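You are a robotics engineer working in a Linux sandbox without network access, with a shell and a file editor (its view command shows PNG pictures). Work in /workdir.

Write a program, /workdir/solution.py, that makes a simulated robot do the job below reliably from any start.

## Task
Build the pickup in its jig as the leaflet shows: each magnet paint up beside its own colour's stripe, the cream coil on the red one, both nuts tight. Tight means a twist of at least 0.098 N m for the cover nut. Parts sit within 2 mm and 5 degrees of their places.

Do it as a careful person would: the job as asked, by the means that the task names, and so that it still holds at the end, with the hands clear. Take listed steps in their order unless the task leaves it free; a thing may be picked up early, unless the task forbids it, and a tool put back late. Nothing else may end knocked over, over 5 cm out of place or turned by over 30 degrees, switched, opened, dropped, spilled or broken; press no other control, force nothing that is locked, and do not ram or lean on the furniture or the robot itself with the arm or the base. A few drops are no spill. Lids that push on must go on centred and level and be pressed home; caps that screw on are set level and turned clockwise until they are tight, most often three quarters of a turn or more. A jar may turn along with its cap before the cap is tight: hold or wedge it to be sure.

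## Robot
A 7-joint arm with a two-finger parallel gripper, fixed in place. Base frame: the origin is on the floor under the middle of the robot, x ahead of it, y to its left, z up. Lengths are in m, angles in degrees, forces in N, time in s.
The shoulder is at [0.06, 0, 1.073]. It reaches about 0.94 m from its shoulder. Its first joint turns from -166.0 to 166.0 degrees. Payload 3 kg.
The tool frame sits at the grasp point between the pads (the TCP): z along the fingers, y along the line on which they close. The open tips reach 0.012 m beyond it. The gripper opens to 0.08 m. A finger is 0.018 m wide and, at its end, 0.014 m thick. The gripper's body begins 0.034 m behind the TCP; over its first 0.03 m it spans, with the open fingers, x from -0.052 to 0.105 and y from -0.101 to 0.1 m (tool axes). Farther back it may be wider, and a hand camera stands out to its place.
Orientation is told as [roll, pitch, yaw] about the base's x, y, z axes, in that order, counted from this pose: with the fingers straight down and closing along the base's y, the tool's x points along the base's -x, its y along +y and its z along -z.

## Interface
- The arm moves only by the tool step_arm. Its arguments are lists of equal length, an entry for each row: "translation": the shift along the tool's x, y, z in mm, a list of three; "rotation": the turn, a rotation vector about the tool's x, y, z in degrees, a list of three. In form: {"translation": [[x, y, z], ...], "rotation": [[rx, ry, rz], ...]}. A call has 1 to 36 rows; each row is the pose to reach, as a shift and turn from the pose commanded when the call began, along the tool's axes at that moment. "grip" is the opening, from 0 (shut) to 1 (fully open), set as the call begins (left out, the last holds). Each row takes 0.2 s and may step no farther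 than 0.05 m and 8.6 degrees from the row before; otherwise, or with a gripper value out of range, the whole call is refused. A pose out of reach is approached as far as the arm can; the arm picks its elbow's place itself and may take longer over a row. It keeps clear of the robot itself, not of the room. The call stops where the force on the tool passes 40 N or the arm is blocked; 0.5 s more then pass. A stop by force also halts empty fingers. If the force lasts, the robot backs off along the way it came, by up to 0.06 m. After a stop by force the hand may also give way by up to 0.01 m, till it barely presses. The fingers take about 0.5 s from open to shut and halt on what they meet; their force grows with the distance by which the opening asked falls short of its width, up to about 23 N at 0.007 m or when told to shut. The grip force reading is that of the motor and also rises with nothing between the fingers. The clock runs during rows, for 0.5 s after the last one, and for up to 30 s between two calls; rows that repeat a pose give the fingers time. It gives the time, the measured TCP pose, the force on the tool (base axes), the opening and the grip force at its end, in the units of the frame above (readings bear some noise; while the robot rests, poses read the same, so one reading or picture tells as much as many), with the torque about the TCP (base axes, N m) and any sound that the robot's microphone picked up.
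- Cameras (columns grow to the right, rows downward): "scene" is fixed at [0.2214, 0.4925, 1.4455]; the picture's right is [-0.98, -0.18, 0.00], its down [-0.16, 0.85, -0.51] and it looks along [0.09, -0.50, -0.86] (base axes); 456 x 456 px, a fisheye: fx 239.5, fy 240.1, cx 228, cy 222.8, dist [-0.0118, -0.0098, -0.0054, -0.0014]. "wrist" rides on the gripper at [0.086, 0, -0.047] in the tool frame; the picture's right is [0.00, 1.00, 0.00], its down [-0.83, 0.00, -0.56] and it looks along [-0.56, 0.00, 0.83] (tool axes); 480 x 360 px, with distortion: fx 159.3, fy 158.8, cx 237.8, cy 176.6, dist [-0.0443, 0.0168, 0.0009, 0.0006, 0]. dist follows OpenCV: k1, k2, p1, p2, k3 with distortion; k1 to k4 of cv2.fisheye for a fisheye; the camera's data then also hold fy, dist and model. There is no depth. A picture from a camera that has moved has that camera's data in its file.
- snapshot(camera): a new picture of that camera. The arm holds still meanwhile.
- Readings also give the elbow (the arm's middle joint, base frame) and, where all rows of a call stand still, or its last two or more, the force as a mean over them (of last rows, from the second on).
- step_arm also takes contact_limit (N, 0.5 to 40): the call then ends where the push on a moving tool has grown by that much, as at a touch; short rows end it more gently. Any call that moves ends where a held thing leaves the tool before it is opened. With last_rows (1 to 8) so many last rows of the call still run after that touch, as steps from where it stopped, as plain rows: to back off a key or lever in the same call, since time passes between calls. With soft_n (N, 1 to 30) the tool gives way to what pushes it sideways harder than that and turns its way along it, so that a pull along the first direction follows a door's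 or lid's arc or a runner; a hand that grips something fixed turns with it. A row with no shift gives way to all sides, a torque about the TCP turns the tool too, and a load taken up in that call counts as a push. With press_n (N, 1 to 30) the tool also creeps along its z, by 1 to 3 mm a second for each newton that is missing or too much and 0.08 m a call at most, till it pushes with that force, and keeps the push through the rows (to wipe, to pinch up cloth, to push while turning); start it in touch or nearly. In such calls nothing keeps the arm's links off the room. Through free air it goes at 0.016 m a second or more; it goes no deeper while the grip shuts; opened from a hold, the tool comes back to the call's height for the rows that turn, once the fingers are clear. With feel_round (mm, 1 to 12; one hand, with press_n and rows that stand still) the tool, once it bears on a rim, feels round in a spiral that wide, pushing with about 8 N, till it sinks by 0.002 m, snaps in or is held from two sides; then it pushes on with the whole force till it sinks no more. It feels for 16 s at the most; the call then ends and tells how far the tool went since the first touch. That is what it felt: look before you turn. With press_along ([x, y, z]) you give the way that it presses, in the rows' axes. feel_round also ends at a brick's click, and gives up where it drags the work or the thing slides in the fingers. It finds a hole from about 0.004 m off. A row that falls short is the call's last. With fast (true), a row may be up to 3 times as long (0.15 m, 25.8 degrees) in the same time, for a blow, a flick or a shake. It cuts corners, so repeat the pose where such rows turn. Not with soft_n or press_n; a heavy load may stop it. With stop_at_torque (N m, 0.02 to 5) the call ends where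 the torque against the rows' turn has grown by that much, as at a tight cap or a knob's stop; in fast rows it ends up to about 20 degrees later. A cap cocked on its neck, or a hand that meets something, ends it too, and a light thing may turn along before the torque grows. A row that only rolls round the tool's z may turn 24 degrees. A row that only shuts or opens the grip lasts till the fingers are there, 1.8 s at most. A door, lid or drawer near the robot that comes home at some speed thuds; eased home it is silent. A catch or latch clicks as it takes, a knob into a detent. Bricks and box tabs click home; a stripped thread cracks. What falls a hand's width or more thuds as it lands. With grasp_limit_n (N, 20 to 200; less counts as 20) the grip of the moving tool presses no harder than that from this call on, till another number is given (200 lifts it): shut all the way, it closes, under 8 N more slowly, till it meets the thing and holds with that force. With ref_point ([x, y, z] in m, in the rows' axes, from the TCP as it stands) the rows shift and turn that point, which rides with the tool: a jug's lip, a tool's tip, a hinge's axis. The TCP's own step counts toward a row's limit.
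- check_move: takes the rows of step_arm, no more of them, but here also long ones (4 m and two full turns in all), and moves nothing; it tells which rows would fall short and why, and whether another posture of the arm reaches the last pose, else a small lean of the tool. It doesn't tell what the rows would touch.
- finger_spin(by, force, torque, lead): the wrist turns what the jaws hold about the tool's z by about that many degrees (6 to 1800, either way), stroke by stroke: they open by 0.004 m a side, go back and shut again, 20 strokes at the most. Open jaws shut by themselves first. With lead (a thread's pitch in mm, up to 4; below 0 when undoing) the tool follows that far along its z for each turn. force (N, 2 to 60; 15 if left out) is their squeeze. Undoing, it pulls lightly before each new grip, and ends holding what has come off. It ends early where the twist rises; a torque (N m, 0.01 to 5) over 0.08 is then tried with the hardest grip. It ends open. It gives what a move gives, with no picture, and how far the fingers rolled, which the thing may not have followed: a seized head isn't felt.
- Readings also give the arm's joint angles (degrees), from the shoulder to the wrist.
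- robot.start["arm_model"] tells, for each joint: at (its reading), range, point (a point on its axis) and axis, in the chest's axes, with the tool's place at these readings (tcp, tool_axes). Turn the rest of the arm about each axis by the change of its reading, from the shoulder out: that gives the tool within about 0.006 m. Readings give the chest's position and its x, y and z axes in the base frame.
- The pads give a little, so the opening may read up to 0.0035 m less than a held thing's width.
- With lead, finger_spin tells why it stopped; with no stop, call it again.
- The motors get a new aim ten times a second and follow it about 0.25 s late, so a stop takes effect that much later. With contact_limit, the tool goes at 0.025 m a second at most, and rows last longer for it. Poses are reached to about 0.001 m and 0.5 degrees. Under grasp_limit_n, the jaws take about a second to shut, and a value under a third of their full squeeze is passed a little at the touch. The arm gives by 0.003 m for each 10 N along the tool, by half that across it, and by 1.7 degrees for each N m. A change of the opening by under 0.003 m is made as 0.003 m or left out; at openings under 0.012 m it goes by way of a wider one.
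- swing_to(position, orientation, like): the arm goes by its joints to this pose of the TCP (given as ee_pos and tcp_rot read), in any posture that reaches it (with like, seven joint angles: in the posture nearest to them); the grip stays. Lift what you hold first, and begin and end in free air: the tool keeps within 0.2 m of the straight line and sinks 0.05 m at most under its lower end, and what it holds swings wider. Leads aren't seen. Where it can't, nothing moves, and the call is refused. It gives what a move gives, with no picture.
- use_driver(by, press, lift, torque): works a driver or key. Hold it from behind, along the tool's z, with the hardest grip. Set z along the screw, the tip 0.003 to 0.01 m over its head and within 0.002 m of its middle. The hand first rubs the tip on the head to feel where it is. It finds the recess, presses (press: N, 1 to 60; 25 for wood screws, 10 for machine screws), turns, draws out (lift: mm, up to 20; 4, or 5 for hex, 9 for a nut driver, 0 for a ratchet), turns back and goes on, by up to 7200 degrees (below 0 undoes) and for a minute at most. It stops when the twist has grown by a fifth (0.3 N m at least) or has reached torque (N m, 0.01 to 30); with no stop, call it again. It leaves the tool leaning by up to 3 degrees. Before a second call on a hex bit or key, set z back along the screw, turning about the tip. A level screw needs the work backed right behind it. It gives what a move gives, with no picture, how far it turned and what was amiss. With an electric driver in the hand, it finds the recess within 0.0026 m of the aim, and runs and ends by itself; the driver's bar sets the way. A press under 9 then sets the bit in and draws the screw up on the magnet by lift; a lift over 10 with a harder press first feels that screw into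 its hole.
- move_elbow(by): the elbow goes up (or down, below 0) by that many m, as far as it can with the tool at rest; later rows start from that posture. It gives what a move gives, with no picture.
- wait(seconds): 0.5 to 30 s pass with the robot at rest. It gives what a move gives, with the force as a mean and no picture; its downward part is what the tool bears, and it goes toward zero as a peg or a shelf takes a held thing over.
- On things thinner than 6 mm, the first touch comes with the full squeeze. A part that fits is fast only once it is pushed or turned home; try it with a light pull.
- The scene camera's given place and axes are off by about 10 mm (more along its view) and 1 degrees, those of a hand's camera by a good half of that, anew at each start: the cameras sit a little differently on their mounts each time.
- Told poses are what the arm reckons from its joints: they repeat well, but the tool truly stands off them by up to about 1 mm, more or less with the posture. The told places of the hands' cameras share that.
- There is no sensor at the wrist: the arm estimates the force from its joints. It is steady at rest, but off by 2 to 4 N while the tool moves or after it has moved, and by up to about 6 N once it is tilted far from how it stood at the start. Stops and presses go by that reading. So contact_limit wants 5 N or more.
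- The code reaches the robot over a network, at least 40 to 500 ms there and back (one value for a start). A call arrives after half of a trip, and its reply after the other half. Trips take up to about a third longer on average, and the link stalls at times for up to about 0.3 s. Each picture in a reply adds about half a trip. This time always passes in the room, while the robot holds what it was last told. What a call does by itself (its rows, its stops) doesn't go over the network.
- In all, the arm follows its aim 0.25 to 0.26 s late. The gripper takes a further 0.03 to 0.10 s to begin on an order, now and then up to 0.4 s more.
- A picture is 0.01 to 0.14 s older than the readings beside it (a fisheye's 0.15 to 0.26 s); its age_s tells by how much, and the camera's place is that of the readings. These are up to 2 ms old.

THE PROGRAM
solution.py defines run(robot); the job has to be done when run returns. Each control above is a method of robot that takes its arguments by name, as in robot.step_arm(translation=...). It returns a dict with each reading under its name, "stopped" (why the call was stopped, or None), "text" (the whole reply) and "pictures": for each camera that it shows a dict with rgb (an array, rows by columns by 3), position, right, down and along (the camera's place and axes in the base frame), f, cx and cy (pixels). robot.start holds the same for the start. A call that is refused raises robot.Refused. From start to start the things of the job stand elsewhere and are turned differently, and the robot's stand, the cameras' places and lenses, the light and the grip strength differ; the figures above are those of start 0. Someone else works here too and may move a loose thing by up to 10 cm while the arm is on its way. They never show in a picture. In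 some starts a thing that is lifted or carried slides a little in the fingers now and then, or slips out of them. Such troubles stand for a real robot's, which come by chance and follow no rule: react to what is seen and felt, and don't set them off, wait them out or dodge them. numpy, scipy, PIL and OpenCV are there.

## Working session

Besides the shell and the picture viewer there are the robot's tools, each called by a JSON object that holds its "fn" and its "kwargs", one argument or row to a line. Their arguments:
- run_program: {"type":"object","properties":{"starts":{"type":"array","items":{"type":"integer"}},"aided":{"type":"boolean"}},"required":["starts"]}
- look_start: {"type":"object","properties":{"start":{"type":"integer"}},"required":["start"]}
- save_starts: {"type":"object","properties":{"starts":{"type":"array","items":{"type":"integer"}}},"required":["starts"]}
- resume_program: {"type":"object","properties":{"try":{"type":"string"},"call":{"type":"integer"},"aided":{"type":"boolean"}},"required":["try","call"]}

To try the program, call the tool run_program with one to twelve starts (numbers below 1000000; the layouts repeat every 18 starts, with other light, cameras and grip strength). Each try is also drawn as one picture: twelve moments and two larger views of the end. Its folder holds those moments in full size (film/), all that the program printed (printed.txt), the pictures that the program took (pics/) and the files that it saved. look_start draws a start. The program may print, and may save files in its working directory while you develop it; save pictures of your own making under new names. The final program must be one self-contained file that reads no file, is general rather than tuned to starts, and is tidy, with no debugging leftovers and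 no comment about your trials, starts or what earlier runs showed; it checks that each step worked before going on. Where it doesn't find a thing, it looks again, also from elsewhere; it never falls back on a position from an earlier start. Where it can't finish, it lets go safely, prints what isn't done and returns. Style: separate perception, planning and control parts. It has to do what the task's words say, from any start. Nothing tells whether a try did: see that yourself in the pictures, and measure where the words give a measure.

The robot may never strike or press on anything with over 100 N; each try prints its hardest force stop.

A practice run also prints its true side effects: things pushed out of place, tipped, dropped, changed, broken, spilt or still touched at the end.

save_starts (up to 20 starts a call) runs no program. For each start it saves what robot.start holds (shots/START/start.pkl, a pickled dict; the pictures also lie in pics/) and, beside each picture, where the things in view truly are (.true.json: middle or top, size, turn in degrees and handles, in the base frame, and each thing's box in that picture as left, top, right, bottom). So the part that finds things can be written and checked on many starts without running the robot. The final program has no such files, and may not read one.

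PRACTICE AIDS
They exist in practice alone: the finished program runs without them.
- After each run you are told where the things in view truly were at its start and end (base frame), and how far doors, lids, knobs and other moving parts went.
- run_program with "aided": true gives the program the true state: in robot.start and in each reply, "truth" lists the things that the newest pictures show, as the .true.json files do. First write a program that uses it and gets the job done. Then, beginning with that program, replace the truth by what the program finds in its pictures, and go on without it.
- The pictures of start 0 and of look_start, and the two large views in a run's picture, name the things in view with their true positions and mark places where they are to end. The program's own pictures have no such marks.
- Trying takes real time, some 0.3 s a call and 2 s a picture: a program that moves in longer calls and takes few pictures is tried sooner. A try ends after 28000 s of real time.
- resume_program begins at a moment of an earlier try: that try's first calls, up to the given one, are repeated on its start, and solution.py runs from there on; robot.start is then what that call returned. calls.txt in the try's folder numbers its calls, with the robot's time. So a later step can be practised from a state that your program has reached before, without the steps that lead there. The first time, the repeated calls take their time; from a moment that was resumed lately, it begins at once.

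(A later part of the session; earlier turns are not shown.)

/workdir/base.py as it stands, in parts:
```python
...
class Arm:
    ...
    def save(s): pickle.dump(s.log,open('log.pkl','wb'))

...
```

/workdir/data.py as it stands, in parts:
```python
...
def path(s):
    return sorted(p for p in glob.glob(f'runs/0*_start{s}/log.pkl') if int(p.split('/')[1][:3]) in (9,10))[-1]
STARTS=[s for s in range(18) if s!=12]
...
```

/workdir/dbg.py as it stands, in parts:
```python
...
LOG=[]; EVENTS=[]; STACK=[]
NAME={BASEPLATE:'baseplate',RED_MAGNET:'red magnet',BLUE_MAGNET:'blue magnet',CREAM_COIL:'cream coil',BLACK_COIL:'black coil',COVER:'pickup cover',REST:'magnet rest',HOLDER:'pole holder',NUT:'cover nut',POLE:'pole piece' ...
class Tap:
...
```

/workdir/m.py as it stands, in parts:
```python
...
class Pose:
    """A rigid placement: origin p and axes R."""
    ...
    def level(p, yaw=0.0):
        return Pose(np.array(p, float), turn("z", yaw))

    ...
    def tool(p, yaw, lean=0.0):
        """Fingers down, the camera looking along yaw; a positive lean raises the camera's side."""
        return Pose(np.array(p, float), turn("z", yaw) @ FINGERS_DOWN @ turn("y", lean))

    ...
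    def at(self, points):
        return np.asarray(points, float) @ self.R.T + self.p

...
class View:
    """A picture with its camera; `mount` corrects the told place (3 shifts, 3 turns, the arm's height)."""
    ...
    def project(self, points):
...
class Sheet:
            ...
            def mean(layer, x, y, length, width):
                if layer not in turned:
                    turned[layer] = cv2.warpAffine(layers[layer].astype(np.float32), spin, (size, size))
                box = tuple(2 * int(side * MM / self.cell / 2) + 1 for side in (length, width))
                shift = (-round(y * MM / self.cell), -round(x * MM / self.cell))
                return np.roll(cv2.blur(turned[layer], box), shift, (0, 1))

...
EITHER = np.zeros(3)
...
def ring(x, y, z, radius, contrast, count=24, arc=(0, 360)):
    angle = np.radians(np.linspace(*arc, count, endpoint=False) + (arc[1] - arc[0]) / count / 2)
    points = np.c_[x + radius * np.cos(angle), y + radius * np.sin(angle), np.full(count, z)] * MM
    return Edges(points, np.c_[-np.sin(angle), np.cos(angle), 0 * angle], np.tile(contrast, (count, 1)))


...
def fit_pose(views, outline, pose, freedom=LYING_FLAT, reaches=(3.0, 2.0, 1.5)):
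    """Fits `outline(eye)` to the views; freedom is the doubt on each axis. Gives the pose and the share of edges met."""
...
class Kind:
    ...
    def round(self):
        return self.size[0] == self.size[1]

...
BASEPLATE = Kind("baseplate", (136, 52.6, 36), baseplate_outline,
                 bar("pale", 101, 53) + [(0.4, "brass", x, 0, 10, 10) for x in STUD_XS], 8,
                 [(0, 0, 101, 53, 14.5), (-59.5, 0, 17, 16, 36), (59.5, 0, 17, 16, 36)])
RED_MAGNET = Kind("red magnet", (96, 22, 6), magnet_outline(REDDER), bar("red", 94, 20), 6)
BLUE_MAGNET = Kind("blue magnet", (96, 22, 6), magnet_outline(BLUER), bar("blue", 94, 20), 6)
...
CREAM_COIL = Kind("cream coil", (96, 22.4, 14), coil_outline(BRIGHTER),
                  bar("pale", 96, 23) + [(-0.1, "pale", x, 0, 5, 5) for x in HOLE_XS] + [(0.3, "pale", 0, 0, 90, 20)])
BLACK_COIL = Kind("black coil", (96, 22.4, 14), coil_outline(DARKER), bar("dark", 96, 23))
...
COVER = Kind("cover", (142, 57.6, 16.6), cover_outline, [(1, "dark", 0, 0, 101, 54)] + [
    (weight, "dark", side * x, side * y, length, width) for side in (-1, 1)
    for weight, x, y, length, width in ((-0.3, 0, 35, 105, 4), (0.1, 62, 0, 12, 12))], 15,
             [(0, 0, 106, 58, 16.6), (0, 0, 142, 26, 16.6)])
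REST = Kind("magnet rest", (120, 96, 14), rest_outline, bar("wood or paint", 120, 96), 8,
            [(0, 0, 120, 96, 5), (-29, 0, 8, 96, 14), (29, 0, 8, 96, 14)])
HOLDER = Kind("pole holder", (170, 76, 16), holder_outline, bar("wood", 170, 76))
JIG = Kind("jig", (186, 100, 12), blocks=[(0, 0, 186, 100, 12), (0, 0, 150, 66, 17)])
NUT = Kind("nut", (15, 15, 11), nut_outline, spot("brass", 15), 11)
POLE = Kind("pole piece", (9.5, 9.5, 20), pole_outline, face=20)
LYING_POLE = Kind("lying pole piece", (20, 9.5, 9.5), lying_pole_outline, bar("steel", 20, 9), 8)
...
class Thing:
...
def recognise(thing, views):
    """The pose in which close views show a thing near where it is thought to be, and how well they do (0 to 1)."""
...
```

```bash
cd /workdir; head -330 runs/019_start8/printed.txt | cut -c1-260
```

```text
[0|-1] measure_jig
[26|12] jig [0.5653 0.3305 0.752 ] -45.04849989345118 [-0.0065  0.0051 -0.0008 -0.0092 -0.0057  0.0118  0.0008]
[26|12] look_over_bench
[66|32] [('cover', 216, 16, -12, 1.89), ('basep', -25, -155, -12, 1.83), ('cream', 173, -145, -12, 1.87), ('black', 220, -75, -12, 1.78), ('red m', -207, 60, 2, 1.89), ('blue ', -223, 111, 2, 1.9), ('magne', -215, 86, -12, 1.0), ('nut', 14, 88, -12, 2.12), ('n
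[66|32] fetch baseplate(0, 0, 0)
[66|32]  visit baseplate[ -25. -155.  -12.]b1.83
[68|33]      seen baseplate 1 shown 0.86 moved [-0.3 -0.1] 0.1 | true [-1.8 -0.1  0. ] 179.7 tilt 0
[68|33]  pick baseplate[ -25. -156.  -12.]b1.83
[70|34]       seen baseplate 2 shown 0.76 moved [-0.2  0.1] -0.2 | true [-1.6 -0.1  0. ] 179.9 tilt 0
[73|35]    lower off [ 0.37  0.55 -0.04]
[75|36]     gap 52.8 grasp [26.  -0.  19.3] tilt 0
[76|36] insert baseplate(0, 0, 0)
[79|37]     held baseplate [-0.5  1.  -0.3] tilt 0 vs 0 yaw -180
[79|37]  settle off [-0.09 -0.01 -0.29]
[81|38]     held baseplate [-1.1  0.5 -0.3] tilt 0 vs 0 yaw -180
[81|38]  lower off [-0.08  0.21  0.24]
[84|38] check baseplate[0. 0. 0.]b1.00
[85|39]    seen baseplate 1 shown 0.67 moved [ 0.  -0.2] 0.1 | true [-1.3  0.7  0. ] -0.1 tilt 0
[87|40]    seen baseplate 2 shown 0.68 moved [-0.  -0.2] 0.1 | true [-1.3  0.7  0. ] -0.1 tilt 0
[87|40] fetch red magnet(0, -12.8, 2)
[87|40]  visit red magnet[-207.   60.    2.]b1.89
[89|41]      seen red magnet 1 shown 0.88 moved [-0.   0.2] -0.0 | true [-1.1 -0.6  0. ] 0.4 tilt 0
[89|41]  pick red magnet[-207.   61.    2.]b1.89
[91|42]       seen red magnet 2 shown 0.90 moved [ 0.7 -0.4] -0.0 | true [-1.8 -0.2  0. ] 0.4 tilt 0
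[94|43]    lower off [ 0.11 -0.13 -0.16]
[96|44]     gap 21.499999999999996 grasp [ 0.   0.  13.8] tilt 0
[97|44] insert red magnet(0, -12.8, 2)
[100|45]     held red magnet [-1.5  0.7 -0. ] tilt 0 vs 0 yaw -0
[103|46]     held red magnet [-1.6  0.8  0.4] tilt 0 vs 0 yaw -0
[106|47]     held red magnet [-1.   0.5 -0.2] tilt 0 vs 0 yaw -0
[107|47]  settle off [-0.19  0.44 -0.25]
[109|48]     held red magnet [-1.1  1.1  0.4] tilt 0 vs 0 yaw -0
[109|48]  lower off [ 0.28 -0.24  0.91]
[112|48] check red magnet[  0. -13.   2.]b1.00
[113|49]    seen red magnet 1 shown 0.85 moved [-0.1 -0.4] -0.3 | true [-1.2  0.1  0. ] 0.3 tilt 0
[115|50]    seen red magnet 2 shown 0.49 moved [0.6 0.6] -2.0 | true [-1.9 -0.8  0. ] 2.0 tilt 0
[115|50] fetch blue magnet(0, 12.8, 2)
[115|50]  visit blue magnet[-223.  111.    2.]b1.90
[117|51]      seen blue magnet 1 shown 0.88 moved [ 1.1 -0.2] -0.3 | true [-2.4  1.   0. ] 0.4 tilt 0
[117|51]  pick blue magnet[-222.  112.    2.]b1.90
[119|52]       seen blue magnet 2 shown 0.80 moved [-0. -0.] -0.0 | true [-2.4  1.   0. ] 0.4 tilt 0
[122|53]    lower off [ 0.49  0.44 -0.27]
[124|54]     gap 21.499999999999996 grasp [ 0.   0.  14.8] tilt 0
[125|54] insert blue magnet(0, 12.8, 2)
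[128|55]     held blue magnet [-1.9  0.6  0. ] tilt 0 vs 0 yaw -0
[131|56]     held blue magnet [-2.   0.6  0.3] tilt 0 vs 0 yaw -0
[134|57]     held blue magnet [-1.9  0.4 -0.1] tilt 0 vs 0 yaw -0
[135|57]  settle off [ 0.24  0.59 -0.14]
[137|58]     held blue magnet [-1.5  0.8 -0.1] tilt 0 vs 0 yaw -0
[137|58]  lower off [0.3  0.18 0.59]
[140|58] check blue magnet[ 0. 13.  2.]b1.00
[141|59]    seen blue magnet 1 shown 0.90 moved [-0.7  0.2] -0.1 | true [-1.7  0.4  0. ] 0.0 tilt 0
[143|60]    seen blue magnet 2 shown 0.83 moved [-0.4 -0. ] 0.0 | true [-2.   0.6  0. ] -0.1 tilt 0
[143|60] fetch black coil(0, 12.8, 8)
[143|60]  visit black coil[220. -75. -12.]b1.78
[145|61]      seen black coil 1 shown 0.69 moved [-0.3  0.3] 0.0 | true [-1.3  0.2  0. ] 0.4 tilt 0
[145|61]  pick black coil[220. -75. -12.]b1.78
[147|62]       seen black coil 2 shown 0.73 moved [-0.1  0.2] -0.0 | true [-1.2 -0.   0. ] 0.4 tilt 0
[150|63]    lower off [0.48 0.02 0.61]
[152|64]     gap 21.8 grasp [ 0.   0.  19.3] tilt 0
[153|64] insert black coil(0, 12.8, 8)
[156|65]     held black coil [-1.8  1.  -0.3] tilt 0 vs 0 yaw 0
[159|66]     held black coil [-2.   1.1  0.2] tilt 0 vs 0 yaw 0
[159|66]  settle off [-0.19  0.04  0.21]
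[161|67]     held black coil [-1.1  0.8  0.4] tilt 0 vs 0 yaw 0
[161|67]  lower off [-0.03  0.38  0.93]
[164|67] check black coil[ 0. 13.  8.]b1.00
[165|68]    seen black coil 1 shown 0.75 moved [-0.   0.6] -0.2 | true [-1.3  0.   0. ] 0.2 tilt 0
[167|69]    seen black coil 2 shown 0.75 moved [-0.2  0.6] -0.4 | true [-1.1  0.   0. ] 0.3 tilt 0
[167|69] fetch cream coil(0, -12.8, 8)
[167|69]  visit cream coil[ 173. -145.  -12.]b1.87
[169|70]      seen cream coil 1 shown 0.97 moved [-1.   0.2] 0.2 | true [-0.3  0.2  0. ] -0.4 tilt 0
[169|70]  pick cream coil[ 172. -145.  -12.]b1.87
[171|71]       seen cream coil 2 shown 0.72 moved [ 0.2 -0.1] -0.1 | true [-0.6  0.3  0. ] -0.3 tilt 0
[174|72]    lower off [-0.14  0.04  0.15]
[176|73]     gap 21.499999999999996 grasp [ 0.   0.  22.8] tilt 0
[177|73] insert cream coil(0, -12.8, 8)
[180|74]     held cream coil [-0.3  0.7 -0.3] tilt 0 vs 0 yaw -0
[183|75]     held cream coil [-0.8  1.2 -0.3] tilt 0 vs 0 yaw -0
[183|75]  settle off [ 0.14  0.05 -0.27]
[185|76]     held cream coil [-0.6  1.3 -0.3] tilt 0 vs 0 yaw -0
[185|76]  lower off [0.05 0.26 0.43]
[188|76] check cream coil[  0. -13.   8.]b1.00
[189|77]    seen cream coil 1 shown 0.96 moved [-0.   0.1] -0.2 | true [-1.2  0.6  0. ] 0.2 tilt 0
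[191|78]    seen cream coil 2 shown 0.97 moved [-0.2  0.2] -0.1 | true [-1.1  0.6  0. ] 0.1 tilt 0
[191|78] fetch pole piece(-36, 12.8, 8)
[191|78]  visit pole piece[ 57. -63. -12.]b2.27
[193|79]      seen pole piece 1 shown 0.87 moved [-1.  -1.4] 0.0 | true [0.  1.8 0. ]  tilt 0
[193|79]  pick pole piece[ 57. -65. -12.]b2.27
[195|80]       seen pole piece 2 shown 0.75 moved [-0.2  0. ] 0.0 | true [0.2 1.8 0. ]  tilt 0
[198|81]    lower off [0.12 0.22 0.21]
[200|82]     gap 8.6 grasp [ 0.   0.  25.3] tilt 0
[201|82] insert pole piece(-36, 12.8, 8)
[204|83]     held pole piece [-1.9  0.8 -0.3] tilt 2 vs 0 
[207|84]     held pole piece [-2.7  0.1  0.5] tilt 2 vs 0 
[210|85]     held pole piece [-2.3  0.2 -0.3] tilt 2 vs 0 
[210|85]  settle off [-0.06 -0.02 -0.27]
[212|86]     held pole piece [-2.1  0.9  0.1] tilt 1 vs 0 
[212|86]  lower off [ 0.28 -0.4   0.06]
[215|86] check pole piece[-36.  13.   8.]b1.00
[216|87]    seen pole piece 1 shown 0.78 moved [ 0.8 -0.9] 45.3 | true [-1.7  1.3  0. ]  tilt 0
[216|87] fetch pole piece(-36, -12.8, 8)
[216|87]  visit pole piece[-46.  81. -12.]b2.27
[218|88]      seen pole piece 1 shown 0.90 moved [-0.6  0.2] 0.0 | true [-1.2  1.2  0. ]  tilt 0
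[218|88]  pick pole piece[-47.  81. -12.]b2.27
[220|89]       seen pole piece 2 shown 0.84 moved [-0.2 -0.2] 0.0 | true [-1.   1.4  0. ]  tilt 0
[223|90]    lower off [ 0.77 -0.39 -0.41]
[225|91]     gap 8.3 grasp [ 0.   0.  25.3] tilt 0
[226|91] insert pole piece(-36, -12.8, 8)
[229|92]     held pole piece [-2.1  0.5 -0.2] tilt 1 vs 0 
[229|92]  settle off [ 0.19 -0.02 -0.2 ]
[231|93]     held pole piece [-2.5  0.3 -0.3] tilt 1 vs 0 
[231|93]  lower off [ 0.3  -0.44 -0.25]
[234|93] check pole piece[-36. -13.   8.]b1.00
[235|94]    seen pole piece 1 shown 0.46 moved [ 0.6 -1.1] 45.1 | true [-2.2  2.2  0. ]  tilt 0
[235|94] fetch pole piece(-18, 12.8, 8)
[235|94]  visit pole piece[-207.  -15.  -12.]b2.24
[237|95]      seen pole piece 1 shown 0.90 moved [-0.4 -0.6] 0.0 | true [-1.   1.2  0. ]  tilt 0
[237|95]  pick pole piece[-207.  -16.  -12.]b2.24
[239|96]       seen pole piece 2 shown 0.82 moved [-0.4 -0.2] 0.0 | true [-0.6  1.4  0. ]  tilt 0
[242|97]    lower off [ 0.2  -0.08  0.07]
[244|98]     gap 8.3 grasp [ 0.   0.  25.3] tilt 0
[245|98] insert pole piece(-18, 12.8, 8)
[248|99]     held pole piece [-2.4  0.1 -0.2] tilt 0 vs 0 
[251|100]     held pole piece [-2.4  0.5  0.2] tilt 0 vs 0 
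[254|101]     held pole piece [-2.7  0.8  0.1] tilt 0 vs 0 
[254|101]  settle off [ 0.03 -0.15  0.08]
[256|102]     held pole piece [-2.5  1.3  0.6] tilt 0 vs 0 
[256|102]  lower off [ 0.21 -0.58  0.55]
[259|102] check pole piece[-18.  13.   8.]b1.00
[260|103]    seen pole piece 1 shown 0.82 moved [ 0.8 -0.9] 45.3 | true [-2.3  1.1  0. ]  tilt 0
[260|103] fetch pole piece(-18, -12.8, 8)
[260|103]  visit pole piece[-246.  -24.  -12.]b2.15
[262|104]      seen pole piece 1 shown 0.85 moved [-1.2 -1.4] 0.0 | true [-0.3  0.8  0. ]  tilt 0
[262|104]  pick pole piece[-246.  -26.  -12.]b2.15
[264|105]       seen pole piece 2 shown 0.82 moved [-0.2 -0.2] 0.0 | true [-0.1  1.   0. ]  tilt 0
[267|106]    lower off [-0.1   0.08  0.12]
[269|107]     gap 8.3 grasp [ 0.   0.  25.3] tilt 0
[270|107] insert pole piece(-18, -12.8, 8)
[273|108]     held pole piece [-2.1  0.7  0.5] tilt 0 vs 0 
[276|109]     held pole piece [-2.2  0.6  0.6] tilt 0 vs 0 
[279|110]     held pole piece [-2.2  0.6 -0. ] tilt 0 vs 0 
[280|110]  settle off [-0.43 -0.3  -0.04]
[282|111]     held pole piece [-2.1  0.8 -0.1] tilt 0 vs 0 
[282|111]  lower off [ 0.65 -0.07 -0.11]
[285|111] check pole piece[-18. -13.   8.]b1.00
[286|112]    seen pole piece 1 shown 0.38 moved [ 3.5 -2.7] 45.1 | true [-4.9  3.5  0. ]  tilt 0
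[286|112] fetch pole piece(0, 12.8, 8)
[286|112]  visit pole piece[-53. 141. -12.]b2.14
[288|113]      seen pole piece 1 shown 0.89 moved [ 0.2 -0.2] 0.0 | true [-0.2  1.   0. ]  tilt 0
[288|113]  pick pole piece[-52. 141. -12.]b2.14
[290|114]       seen pole piece 2 shown 0.82 moved [-0.2  0. ] 0.0 | true [0. 1. 0.]  tilt 0
[293|115]    lower off [0.39 0.07 0.02]
[295|116]     gap 8.3 grasp [ 0.   0.  25.3] tilt 0
[296|116] insert pole piece(0, 12.8, 8)
[299|117]     held pole piece [-2.6  1.5  0.5] tilt 0 vs 0 
[302|118]     held pole piece [-2.8  1.3 -0.1] tilt 0 vs 0 
[302|118]  settle off [-0.26  0.05 -0.07]
[304|119]     held pole piece [-2.9  0.8 -0.2] tilt 0 vs 0 
[304|119]  lower off [ 0.44 -0.36 -0.18]
[307|119] check pole piece[-0. 13.  8.]b1.00
[308|120]    seen pole piece 1 shown 0.84 moved [ 0.7 -0.7] 45.3 | true [-1.9  0.8  0. ]  tilt 0
[308|120] fetch pole piece(0, -12.8, 8)
[308|120]  visit pole piece[ 50. 149. -12.]b2.12
[310|121]      seen pole piece 1 shown 0.81 moved [ 0.2 -1.8] 0.0 | true [-0.6  2.4  0. ]  tilt 0
[310|121]  pick pole piece[ 51. 147. -12.]b2.12
[312|122]       seen pole piece 2 shown 0.80 moved [0.  0.2] 0.0 | true [-0.6  2.2  0. ]  tilt 0
[315|123]    lower off [-0.08  0.15  0.09]
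[317|124]     gap 8.3 grasp [ 0.   0.  25.3] tilt 0
[318|124] insert pole piece(0, -12.8, 8)
[321|125]     held pole piece [-3.4  0.4 -0.1] tilt 0 vs 0 
[324|126]     held pole piece [-3.2  0.8 -0.3] tilt 0 vs 0 
[324|126]  settle off [-0.28 -0.07 -0.33]
[326|127]     held pole piece [-3.8  0.8  0.5] tilt 0 vs 0 
[326|127]  lower off [ 1.16 -0.55  0.51]
[329|127] check pole piece[ -0. -13.   8.]b1.00
[330|128]    seen pole piece 1 shown 0.36 moved [ 0.8 -0.8] 45.1 | true [-2.   1.4  0. ]  tilt 0
[330|128] fetch pole piece(18, 12.8, 8)
[330|128]  visit pole piece[  92. -143.  -12.]b2.10
[332|129]      seen pole piece 1 shown 0.93 moved [-0.4 -1.2] 0.0 | true [-0.7  1.2  0. ]  tilt 0
[332|129]  pick pole piece[  92. -144.  -12.]b2.10
[334|130]       seen pole piece 2 shown 0.86 moved [-0.4 -0.4] 0.0 | true [-0.3  1.6  0. ]  tilt 0
[337|131]    lower off [-0.3  -0.13  0.47]
[339|132]     gap 8.3 grasp [ 0.   0.  25.3] tilt 0
[340|132] insert pole piece(18, 12.8, 8)
[343|133]     held pole piece [-3.3  0.2  0. ] tilt 0 vs 0 
[346|134]     held pole piece [-3.   0.6 -0.3] tilt 0 vs 0 
[349|135]     held pole piece [-3.4  0.6  0.1] tilt 0 vs 0 
[349|135]  settle off [ 0.08 -0.05  0.11]
[351|136]     held pole piece [-2.9  0.7  0.1] tilt 0 vs 0 
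[351|136]  lower off [ 0.71 -0.66  0.12]
[354|136] check pole piece[18. 13.  8.]b1.00
[355|137]    seen pole piece 1 shown 0.79 moved [ 1.1 -1.1] 45.3 | true [-1.9  1.   0. ]  tilt 0
[355|137] fetch pole piece(18, -12.8, 8)
[355|137]  visit pole piece[-119. -147.  -12.]b2.05
[357|138]      seen pole piece 1 shown 0.88 moved [-0.6 -1.4] 0.0 | true [-1.   1.9  0. ]  tilt 0
[357|138]  pick pole piece[-118. -148.  -12.]b2.05
[359|139]       seen pole piece 2 shown 0.82 moved [-0.2  0. ] 0.0 | true [-0.8  1.9  0. ]  tilt 0
[362|140]    lower off [ 0.02 -0.04  0.07]
[364|141]     gap 8.3 grasp [ 0.   0.  25.3] tilt 0
[365|141] insert pole piece(18, -12.8, 8)
[368|142]     held pole piece [-2.3  0.3  0.1] tilt 0 vs 0 
[368|142]  settle off [ 0.07 -0.05  0.09]
[370|143]     held pole piece [-2.5  0.1  0.3] tilt 0 vs 0 
[370|143]  lower off [ 0.08 -0.35  0.28]
[373|143] check pole piece[ 18. -13.   8.]b1.00
[374|144]    seen pole piece 1 shown 0.42 moved [ 0.7 -1.3] 45.1 | true [-2.5  1.6  0. ]  tilt 0
[374|144] fetch pole piece(36, 12.8, 8)
[374|144]  visit pole piece[-21. 171. -12.]b1.97
[376|145]      seen pole piece 1 shown 0.83 moved [-1.  -0.2] 0.0 | true [0.5 1.1 0. ]  tilt 0
[376|145]  pick pole piece[-22. 170. -12.]b1.97
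[378|146]       seen pole piece 2 shown 0.81 moved [0. 0.] 0.0 | true [0.5 1.1 0. ]  tilt 0
[381|147]    lower off [ 0.1   0.28 -0.71]
[383|148]     gap 8.3 grasp [ 0.   0.  25.3] tilt 0
[384|148] insert pole piece(36, 12.8, 8)
[387|149]     held pole piece [-3.1  1.   0.5] tilt 0 vs 0 
[390|150]     held pole piece [-2.7  0.9  0.1] tilt 0 vs 0 
[393|151]     held pole piece [-2.6  0.7  0.1] tilt 0 vs 0 
[393|151]  settle off [-0.09  0.29  0.06]
[395|152]     held pole piece [-3.4  0.9 -0.3] tilt 0 vs 0 
[395|152]  lower off [ 0.53 -1.1  -0.29]
[398|152] check pole piece[36. 13.  8.]b1.00
[399|153]    seen pole piece 1 shown 0.82 moved [ 1.3 -1.3] 45.3 | true [-2.7  0.9  0. ]  tilt 0
[399|153] fetch pole piece(36, -12.8, 8)
[399|153]  visit pole piece[-63. 180. -12.]b1.57
[401|154]      seen pole piece 1 shown 0.83 moved [-0.6 -0.8] 0.0 | true [0.4 1.6 0. ]  tilt 0
[401|154]  pick pole piece[-63. 179. -12.]b1.57
[403|155]       seen pole piece 2 shown 0.77 moved [-0.2  0. ] 0.0 | true [0.6 1.6 0. ]  tilt 0
[406|156]    lower off [-0.16 -0.08 -0.23]
[408|157]     gap 8.3 grasp [ 0.   0.  25.3] tilt 0
[409|157] insert pole piece(36, -12.8, 8)
[412|158]     held pole piece [-2.9  0.4  0.8] tilt 0 vs 0 
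[412|158]  settle off [-0.11  0.23 -0.26]
[414|159]     held pole piece [-3.1  0.5  0.2] tilt 1 vs 0 
[414|159]  lower off [-0.02 -0.81  0.15]
[417|159] check pole piece[ 36. -13.   8.]b1.00
[418|160]    seen pole piece 1 shown 0.27 moved [2.8 3.7] 45.1 | true [-4.4 -3.6  0. ]  tilt 0
[418|160] fetch cover(0, 0, 8.5)
[418|160]  visit cover[216.  16. -12.]b1.89
[420|161]      seen cover 1 shown 0.77 moved [-0.2  0. ] -0.0 | true [-1.1 -0.4 -0.3] 0.5 tilt 0
[420|161]  pick cover[216.  16. -12.]b1.89
[422|162]       seen cover 2 shown 0.72 moved [-0.3  0.3] 0.1 | true [-0.8 -0.7 -0.3] 0.5 tilt 0
[425|163]    lower off [ 0.24 -0.05  0.23]
[427|164]     gap 57.4 grasp [ 0.   0.  19.3] tilt 0
[428|164] insert cover(0, 0, 8.5)
[431|165]     held cover [-1.7  1.2 -0.4] tilt 0 vs 0 yaw -0
[434|166]     held cover [-1.7  1.2  0.4] tilt 0 vs 0 yaw -0
[437|167]     held cover [-1.7  1.2 -0.3] tilt 0 vs 0 yaw -0
[438|167]  settle off [-0.26  0.33 -0.12]
[440|168]     held cover [-1.3  0.6  0.3] tilt 0 vs 0 yaw -0
[440|168]  lower off [0.02 0.13 1.52]
[443|168] check cover[ 0. -0.  8.]b1.00
[444|169]    seen cover 1 shown 0.52 moved [-0.1 -0. ] 0.1 | true [-2.2  0.7  0.2] 179.8 tilt 0
[446|170]    seen cover 2 shown 0.49 moved [-0.3  0.3] 0.1 | true [-2.   0.4  0.2] 179.8 tilt 0
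[446|170] fetch nut(-61.0, 0, 25)
[446|170]  visit nut[ 14.  88. -12.]b2.12
[448|171]      seen nut 1 shown 1.00 moved [0.8 1. ] 0.0
[448|171]  pick nut[ 14.  89. -12.]b2.12
[450|172]       seen nut 2 shown 0.90 moved [ 0.1 -0. ] 0.0
[453|173]    lower off [ 0.26 -0.11  0.52]
[455|174]     gap 14.9 grasp [ 0.   0.  16.3] tilt 0
[456|174] insert nut(-61.0, 0, 25)
[466|177]  settle off [-0.21 -0.54 -0.19]
[467|177]     ! step_arm 467 stopped in row 6: the force on the tool changed by as much as was asked; the commanded pose now lies on the row's line, as far along as the tool got F [0.2, -0.6, 0.1] gap 0.0149 []
[468|178]  lower off [0.28 0.35 9.68]
Setback: the nut stops 10 mm short of its seat
[468|178] recover
[470|178]  set_down
[472|179]     held nut [-1.3 -0.8 -0.3] tilt 0 vs 0 
[473|179]      ! step_arm 473 stopped in row 6: the force on the tool changed by as much as was asked; the commanded pose now lies on the row's line, as far along as the tool got F [-0.3, -0.5, -0.1] gap 0.0149 []
[474|180]      held nut [-1.2 -0.8 -0.4] tilt 0 vs 0 
[474|180]   lower off [-0.15  0.14  0.59]
[477|180] look_over_bench
[518|200] [('magne', 0, 0, -12, 1.0), ('nut', 92, 86, -12, 2.1), ('nut', -60, -105, -12, 1.89)]
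[518|200] move_aside magnet rest[ -0.   0. -12.]b1.00
[518|200]  visit magnet rest[ -0.   0. -12.]b1.00
[520|201]      seen magnet rest 1 shown 0.51 moved [-0.7 -0.7] 1.9
[520|201]  make_room magnet rest[ -0.  -1. -12.]b1.00
Setback: the hand can't get at the magnet rest
[520|201] recover
[524|201] look_over_bench
[565|221] [('magne', 0, 0, -12, 1.0), ('nut', 92, 85, -12, 2.05), ('nut', -60, -105, -12, 1.96)]
[565|221] move_aside magnet rest[ -0.   0. -12.]b1.00
[565|221]  visit magnet rest[ -0.   0. -12.]b1.00
[567|222]      seen magnet rest 1 shown 0.44 moved [-1.1  0.1] 1.9
[567|222]  make_room magnet rest[ -1.  -1. -12.]b1.00
Setback: the hand can't get at the magnet rest
[567|222] recover
[571|222] look_over_bench
[612|242] [('magne', 0, 0, -12, 1.0), ('nut', 92, 85, -12, 2.06), ('nut', -60, -105, -12, 1.87)]
[612|242] move_aside magnet rest[ -0.   0. -12.]b1.00
[612|242]  visit magnet rest[ -0.   0. -12.]b1.00
[614|243]      seen magnet rest 1 shown 0.48 moved [-1.4 -0.2] 2.0
[614|243]  make_room magnet rest[ -1.  -1. -12.]b1.00
Setback: the hand can't get at the magnet rest
[614|243] recover
[618|243] look_over_bench
[659|263] [('magne', 0, 0, -12, 1.0), ('nut', 93, 85, -12, 2.04), ('nut', -60, -105, -12, 1.88)]
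[659|263] move_aside magnet rest[ -0.   0. -12.]b1.00
[659|263]  visit magnet rest[ -0.   0. -12.]b1.00
[661|264]      seen magnet rest 1 shown 0.53 moved [-1.2 -0.2] 1.9
[661|264]  make_room magnet rest[ -1.  -1. -12.]b1.00
Setback: the hand can't get at the magnet rest
[661|264] recover
[665|264] look_over_bench
[706|284] [('magne', 0, 0, -12, 1.0), ('nut', 92, 85, -12, 2.08), ('nut', -60, -105, -12, 1.81)]
[706|284] move_aside magnet rest[ -0.   0. -12.]b1.00
[706|284]  visit magnet rest[ -0.   0. -12.]b1.00
[708|285]      seen magnet rest 1 shown 0.35 moved [-0.8  0.7] 0.6
[708|285]  make_room magnet rest[ -1.   0. -12.]b1.00
Setback: the hand can't get at the magnet rest
[708|285] recover
[712|285] look_over_bench
[753|305] [('magne', 0, 0, -12, 1.0), ('nut', 92, 85, -12, 2.1), ('nut', -60, -105, -12, 1.99)]
[753|305] move_aside magnet rest[ -0.   0. -12.]b1.00
[753|305]  visit magnet rest[ -0.   0. -12.]b1.00
[755|306]      seen magnet rest 1 shown 0.53 moved [-1.4 -0. ] 2.0
[755|306]  make_room magnet rest[ -1.  -1. -12.]b1.00
Setback: the hand can't get at the magnet rest
[755|306] recover
[759|306] look_over_bench
[800|326] [('magne', 0, 0, -12, 1.0), ('nut', 92, 85, -12, 2.07), ('nut', -60, -105, -12, 1.9)]
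[800|326] move_aside magnet rest[ -0.   0. -12.]b1.00
[800|326]  visit magnet rest[ -0.   0. -12.]b1.00
[802|327]      seen magnet rest 1 shown 0.48 moved [-1.1 -0.3] 2.0
[802|327]  make_room magnet rest[ -1.  -1. -12.]b1.00
Setback: the hand can't get at the magnet rest
[802|327] recover
[806|327] look_over_bench
[847|347] [('magne', 0, 0, -12, 1.0), ('nut', 92, 85, -12, 2.08), ('nut', -60, -105, -12, 1.87)]
```

```bash
cd /workdir; cat > lg.py <<'E'
import pickle,glob,sys,time
import numpy as np, cv2
from PIL import Image
import m
from m import *
np.set_printoptions(suppress=True,precision=3,linewidth=200)
KINDS={k.name:k for k in vars(m).values() if isinstance(k,Kind)}
NAME={BASEPLATE:'baseplate',RED_MAGNET:'red magnet',BLUE_MAGNET:'blue magnet',CREAM_COIL:'cream coil',BLACK_COIL:'black coil',COVER:'pickup cover',REST:'magnet rest',HOLDER:'pole holder',NUT:'cover nut',POLE:'pole piece',LYING_POLE:'pole piece'}
class Run:
    def __init__(s,n,start=None):
        s.dir=sorted(glob.glob(f'/workdir/runs/{n:03d}_start{"*" if start is None else start}'))[0] if isinstance(n,int) else n
        s.log,s.ev=pickle.load(open(s.dir+'/log.pkl','rb'))
        j=[e for e in s.ev if e[0]=='jig']
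        s.mount,s.jig=(j[-1][1],Pose.level(j[-1][2],j[-1][3])) if j else (np.zeros(7),None)
    def view(s,i):
        p=dict(s.log[i]); p['rgb']=cv2.imdecode(p['rgb'],1)
        return View(p,s.mount,p['gap']) if p['model']!='fisheye' else View(p)
    def load(s,i):
        l=s.log[i]['load']; return l and Thing(KINDS[l[0]],Pose(l[1],l[2]))
    def seen(s):
        for e in s.ev:
            if e[0]=='seen': yield dict(i=e[1]-1,n=e[2],kind=KINDS[e[3]],before=Pose(e[4],e[5]),pose=Pose(e[6],e[7]),shown=e[8],tag=e[9],truth=e[10])
def crop(view,p,half=24,zoom=6,marks=(),gain=1.0,label=None):
    c=np.round(view.project(np.array(p))).astype(int)
    M=np.array([[zoom,0,zoom*(half-c[0])+zoom/2-.5],[0,zoom,zoom*(half-c[1])+zoom/2-.5]],float)
    im=cv2.warpAffine(np.clip(view.rgb*gain,0,255).astype(np.uint8),M,(2*half*zoom,)*2,flags=cv2.INTER_CUBIC)
    for pts,col in marks:
        for q in view.project(np.array(pts)).reshape(-1,2): cv2.circle(im,tuple(np.round(M[:,:2]@q+M[:,2]).astype(int)),1,col,-1)
    im=np.ascontiguousarray(im[::-1,::-1])
    if label is not None: cv2.putText(im,str(label),(3,14),0,0.45,(255,255,0),1)
    return im
def sheet(ims,cols,path='/workdir/v/a.png'):
    ims=list(ims)
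    while len(ims)%cols: ims.append(ims[0]*0)
    Image.fromarray(np.vstack([np.hstack(ims[i:i+cols]) for i in range(0,len(ims),cols)])).save(path)
E
cat > t23.py <<'E'
from lg import *
R=Run(19); ims=[]
for e in list(e for e in R.seen() if e['kind'] is POLE)[:15]:
    v=R.view(e['i']); P=e['pose']
    ims.append(crop(v,P.at([0,0,0.014]),22,6,[(P.at(ring(0,0,20,4.75,EITHER,12).points),(255,0,0)),(P.at(ring(0,0,0,4.75,EITHER,12).points),(0,255,0))],1.3,e['i']))
for i in (83,92,175,178,171,172):
    v=R.view(i); l=R.load(i)
    P=v.tool@l.pose if l else [e for e in R.seen() if e['i']==i][0]['pose']
    h,r=(20,4.75) if i<100 else (11,7.5)
    ims.append(crop(v,P.at([0,0,0.004]),33,4,[(P.at(ring(0,0,h,r,EITHER,12).points),(255,0,0)),(P.at(ring(0,0,0,r,EITHER,12).points),(0,255,0))],1.3,i))
sheet(ims,6)
E
python3 t23.py
```

```text
(no output)
```

View /workdir/v/a.png

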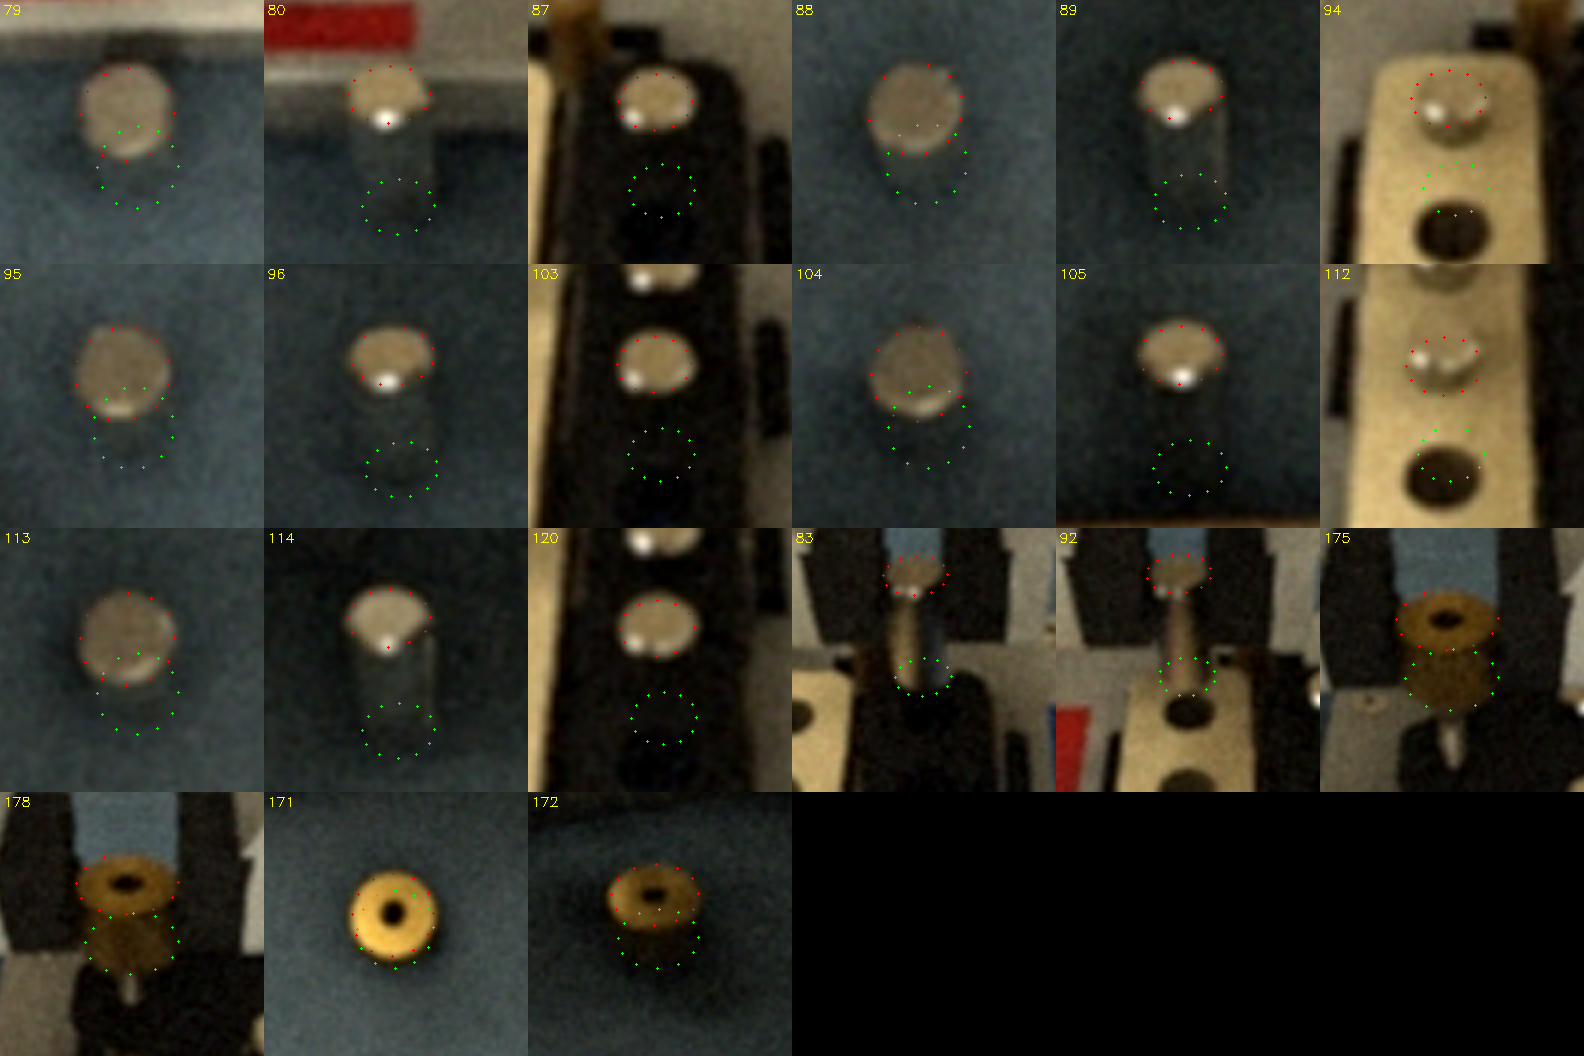

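```bash
cd /workdir; cat > t24.py <<'E'
from lg import *
R=Run(19)
def toolframe(v,e): return np.array([-(v.tool.R[:,0]@e),v.tool.R[:,1]@e])*1000
rows=[]
for e in R.seen():
    if e['n']==2 and 'take' in e['tag'] and e['truth']:
        V=[R.view(e['i']-1),R.view(e['i'])]; t=np.array(e['truth']['centre']); k=e['kind']; th=Thing(k,e['pose'])
        o=[]
        if k is POLE:
            for vs in (V[:1],V[1:],V): o+=[*toolframe(V[1],t-recognise(th,vs)[0].p)]
        for vs in (V[:1],V[1:],V): o+=[*toolframe(V[1],t-fit_pose(vs,k.outline,e['pose'],(10,10,0,0,0,0 if k.round else 5),(3,2,1.5))[0].p)]
        p=fit_pose(V,k.outline,e['pose'],(10,10,10,0,0,0 if k.round else 5),(3,2,1.5))[0]; o+=[*toolframe(V[1],t-p.p),(p.p[2]-e['pose'].p[2])*1000]
        print(k.name[:8],round(V[0].tool.yaw),round(V[1].tool.yaw),np.round(o,1), 'common',toolframe(V[1],np.array([-.0013,.0004,0])).round(1))
        if k is POLE: rows.append(o)
print(np.mean(rows,0).round(2))
E
python3 t24.py
```

```text
baseplat -7 -7 [-1.7 -0.3 -1.3 -0.4 -1.5 -0.3 -1.6 -0.3 -0.4] common [-1.3  0.2]
red magn 154 154 [ 0.7  1.   1.4  0.9  1.5  1.   0.9  0.9 -0.7] common [1.3 0.2]
blue mag 154 154 [2.6 0.2 1.4 0.1 2.6 0.2 2.5 0.2 0.8] common [1.3 0.2]
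black co -51 -51 [-1.  -0.9 -0.3 -1.1 -0.7 -1.  -1.  -1.  -0.7] common [-1.1 -0.8]
cream co -14 166 [ 0.4 -0.1  1.7 -0.4  0.6 -0.2  0.7 -0.1 -1. ] common [ 1.4 -0.1]
pole pie 45 45 [ 1.3  1.3  2.   0.8  1.4  1.1  0.9  1.1  1.4  0.9  1.   1.   0.8  1.  -0.4] common [-0.6  1.2]
pole pie 60 60 [ 0.5  1.6  1.2  1.6  0.7  1.5  0.4  1.6  0.6  1.5  0.4  1.5  0.3  1.5 -0.2] common [-0.3  1.3]
pole pie 90 60 [ 0.6  1.5  1.8  1.1  1.   1.3  0.5  1.4  1.   1.2  0.6  1.3  0.4  1.2 -0.6] common [-0.3  1.3]
pole pie 45 45 [ 0.3  0.8  0.8  1.   0.6  0.8  0.1  0.7 -0.1  0.8  0.1  0.8  0.2  0.8  0.2] common [-0.6  1.2]
pole pie 45 45 [ 0.5  0.8  1.   0.4  0.7  0.7  0.4  0.7  1.7  0.8  0.5  0.7  0.   0.6 -1.3] common [-0.6  1.2]
pole pie 60 75 [2.2 1.2 1.8 1.2 2.  1.1 1.7 1.1 1.  1.4 1.6 1.3 2.4 1.2 1.1] common [0.1 1.4]
pole pie 60 60 [ 0.7  1.2  1.7  1.1  1.2  1.1  0.5  1.3  0.8  1.1  0.5  1.2  0.3  1.1 -0.5] common [-0.3  1.3]
pole pie 75 75 [ 1.6  1.4  2.3  1.2  1.7  1.2  1.6  1.4  2.   0.9  1.6  1.3  1.4  1.2 -0.7] common [0.1 1.4]
pole pie 45 45 [ 1.1  0.4  1.   0.2  1.1  0.4  0.   0.2  1.1  0.6  0.3  0.3  0.   0.2 -0.2] common [-0.6  1.2]
pole pie 45 45 [ 1.4  0.8  1.7  0.5  1.6  0.7  0.9  0.6 -1.1  0.7  0.9  0.5  4.   1.   4.7] common [-0.6  1.2]
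cover -41 -40 [-0.6 -1.1  0.2 -1.2 -0.2 -1.1 -0.7 -1.  -0.9] common [-1.2 -0.5]
[1.03 1.1  1.52 0.91 1.21 0.98 0.71 1.02 0.83 0.98 0.74 0.98 0.97 0.99 0.2 ]
```

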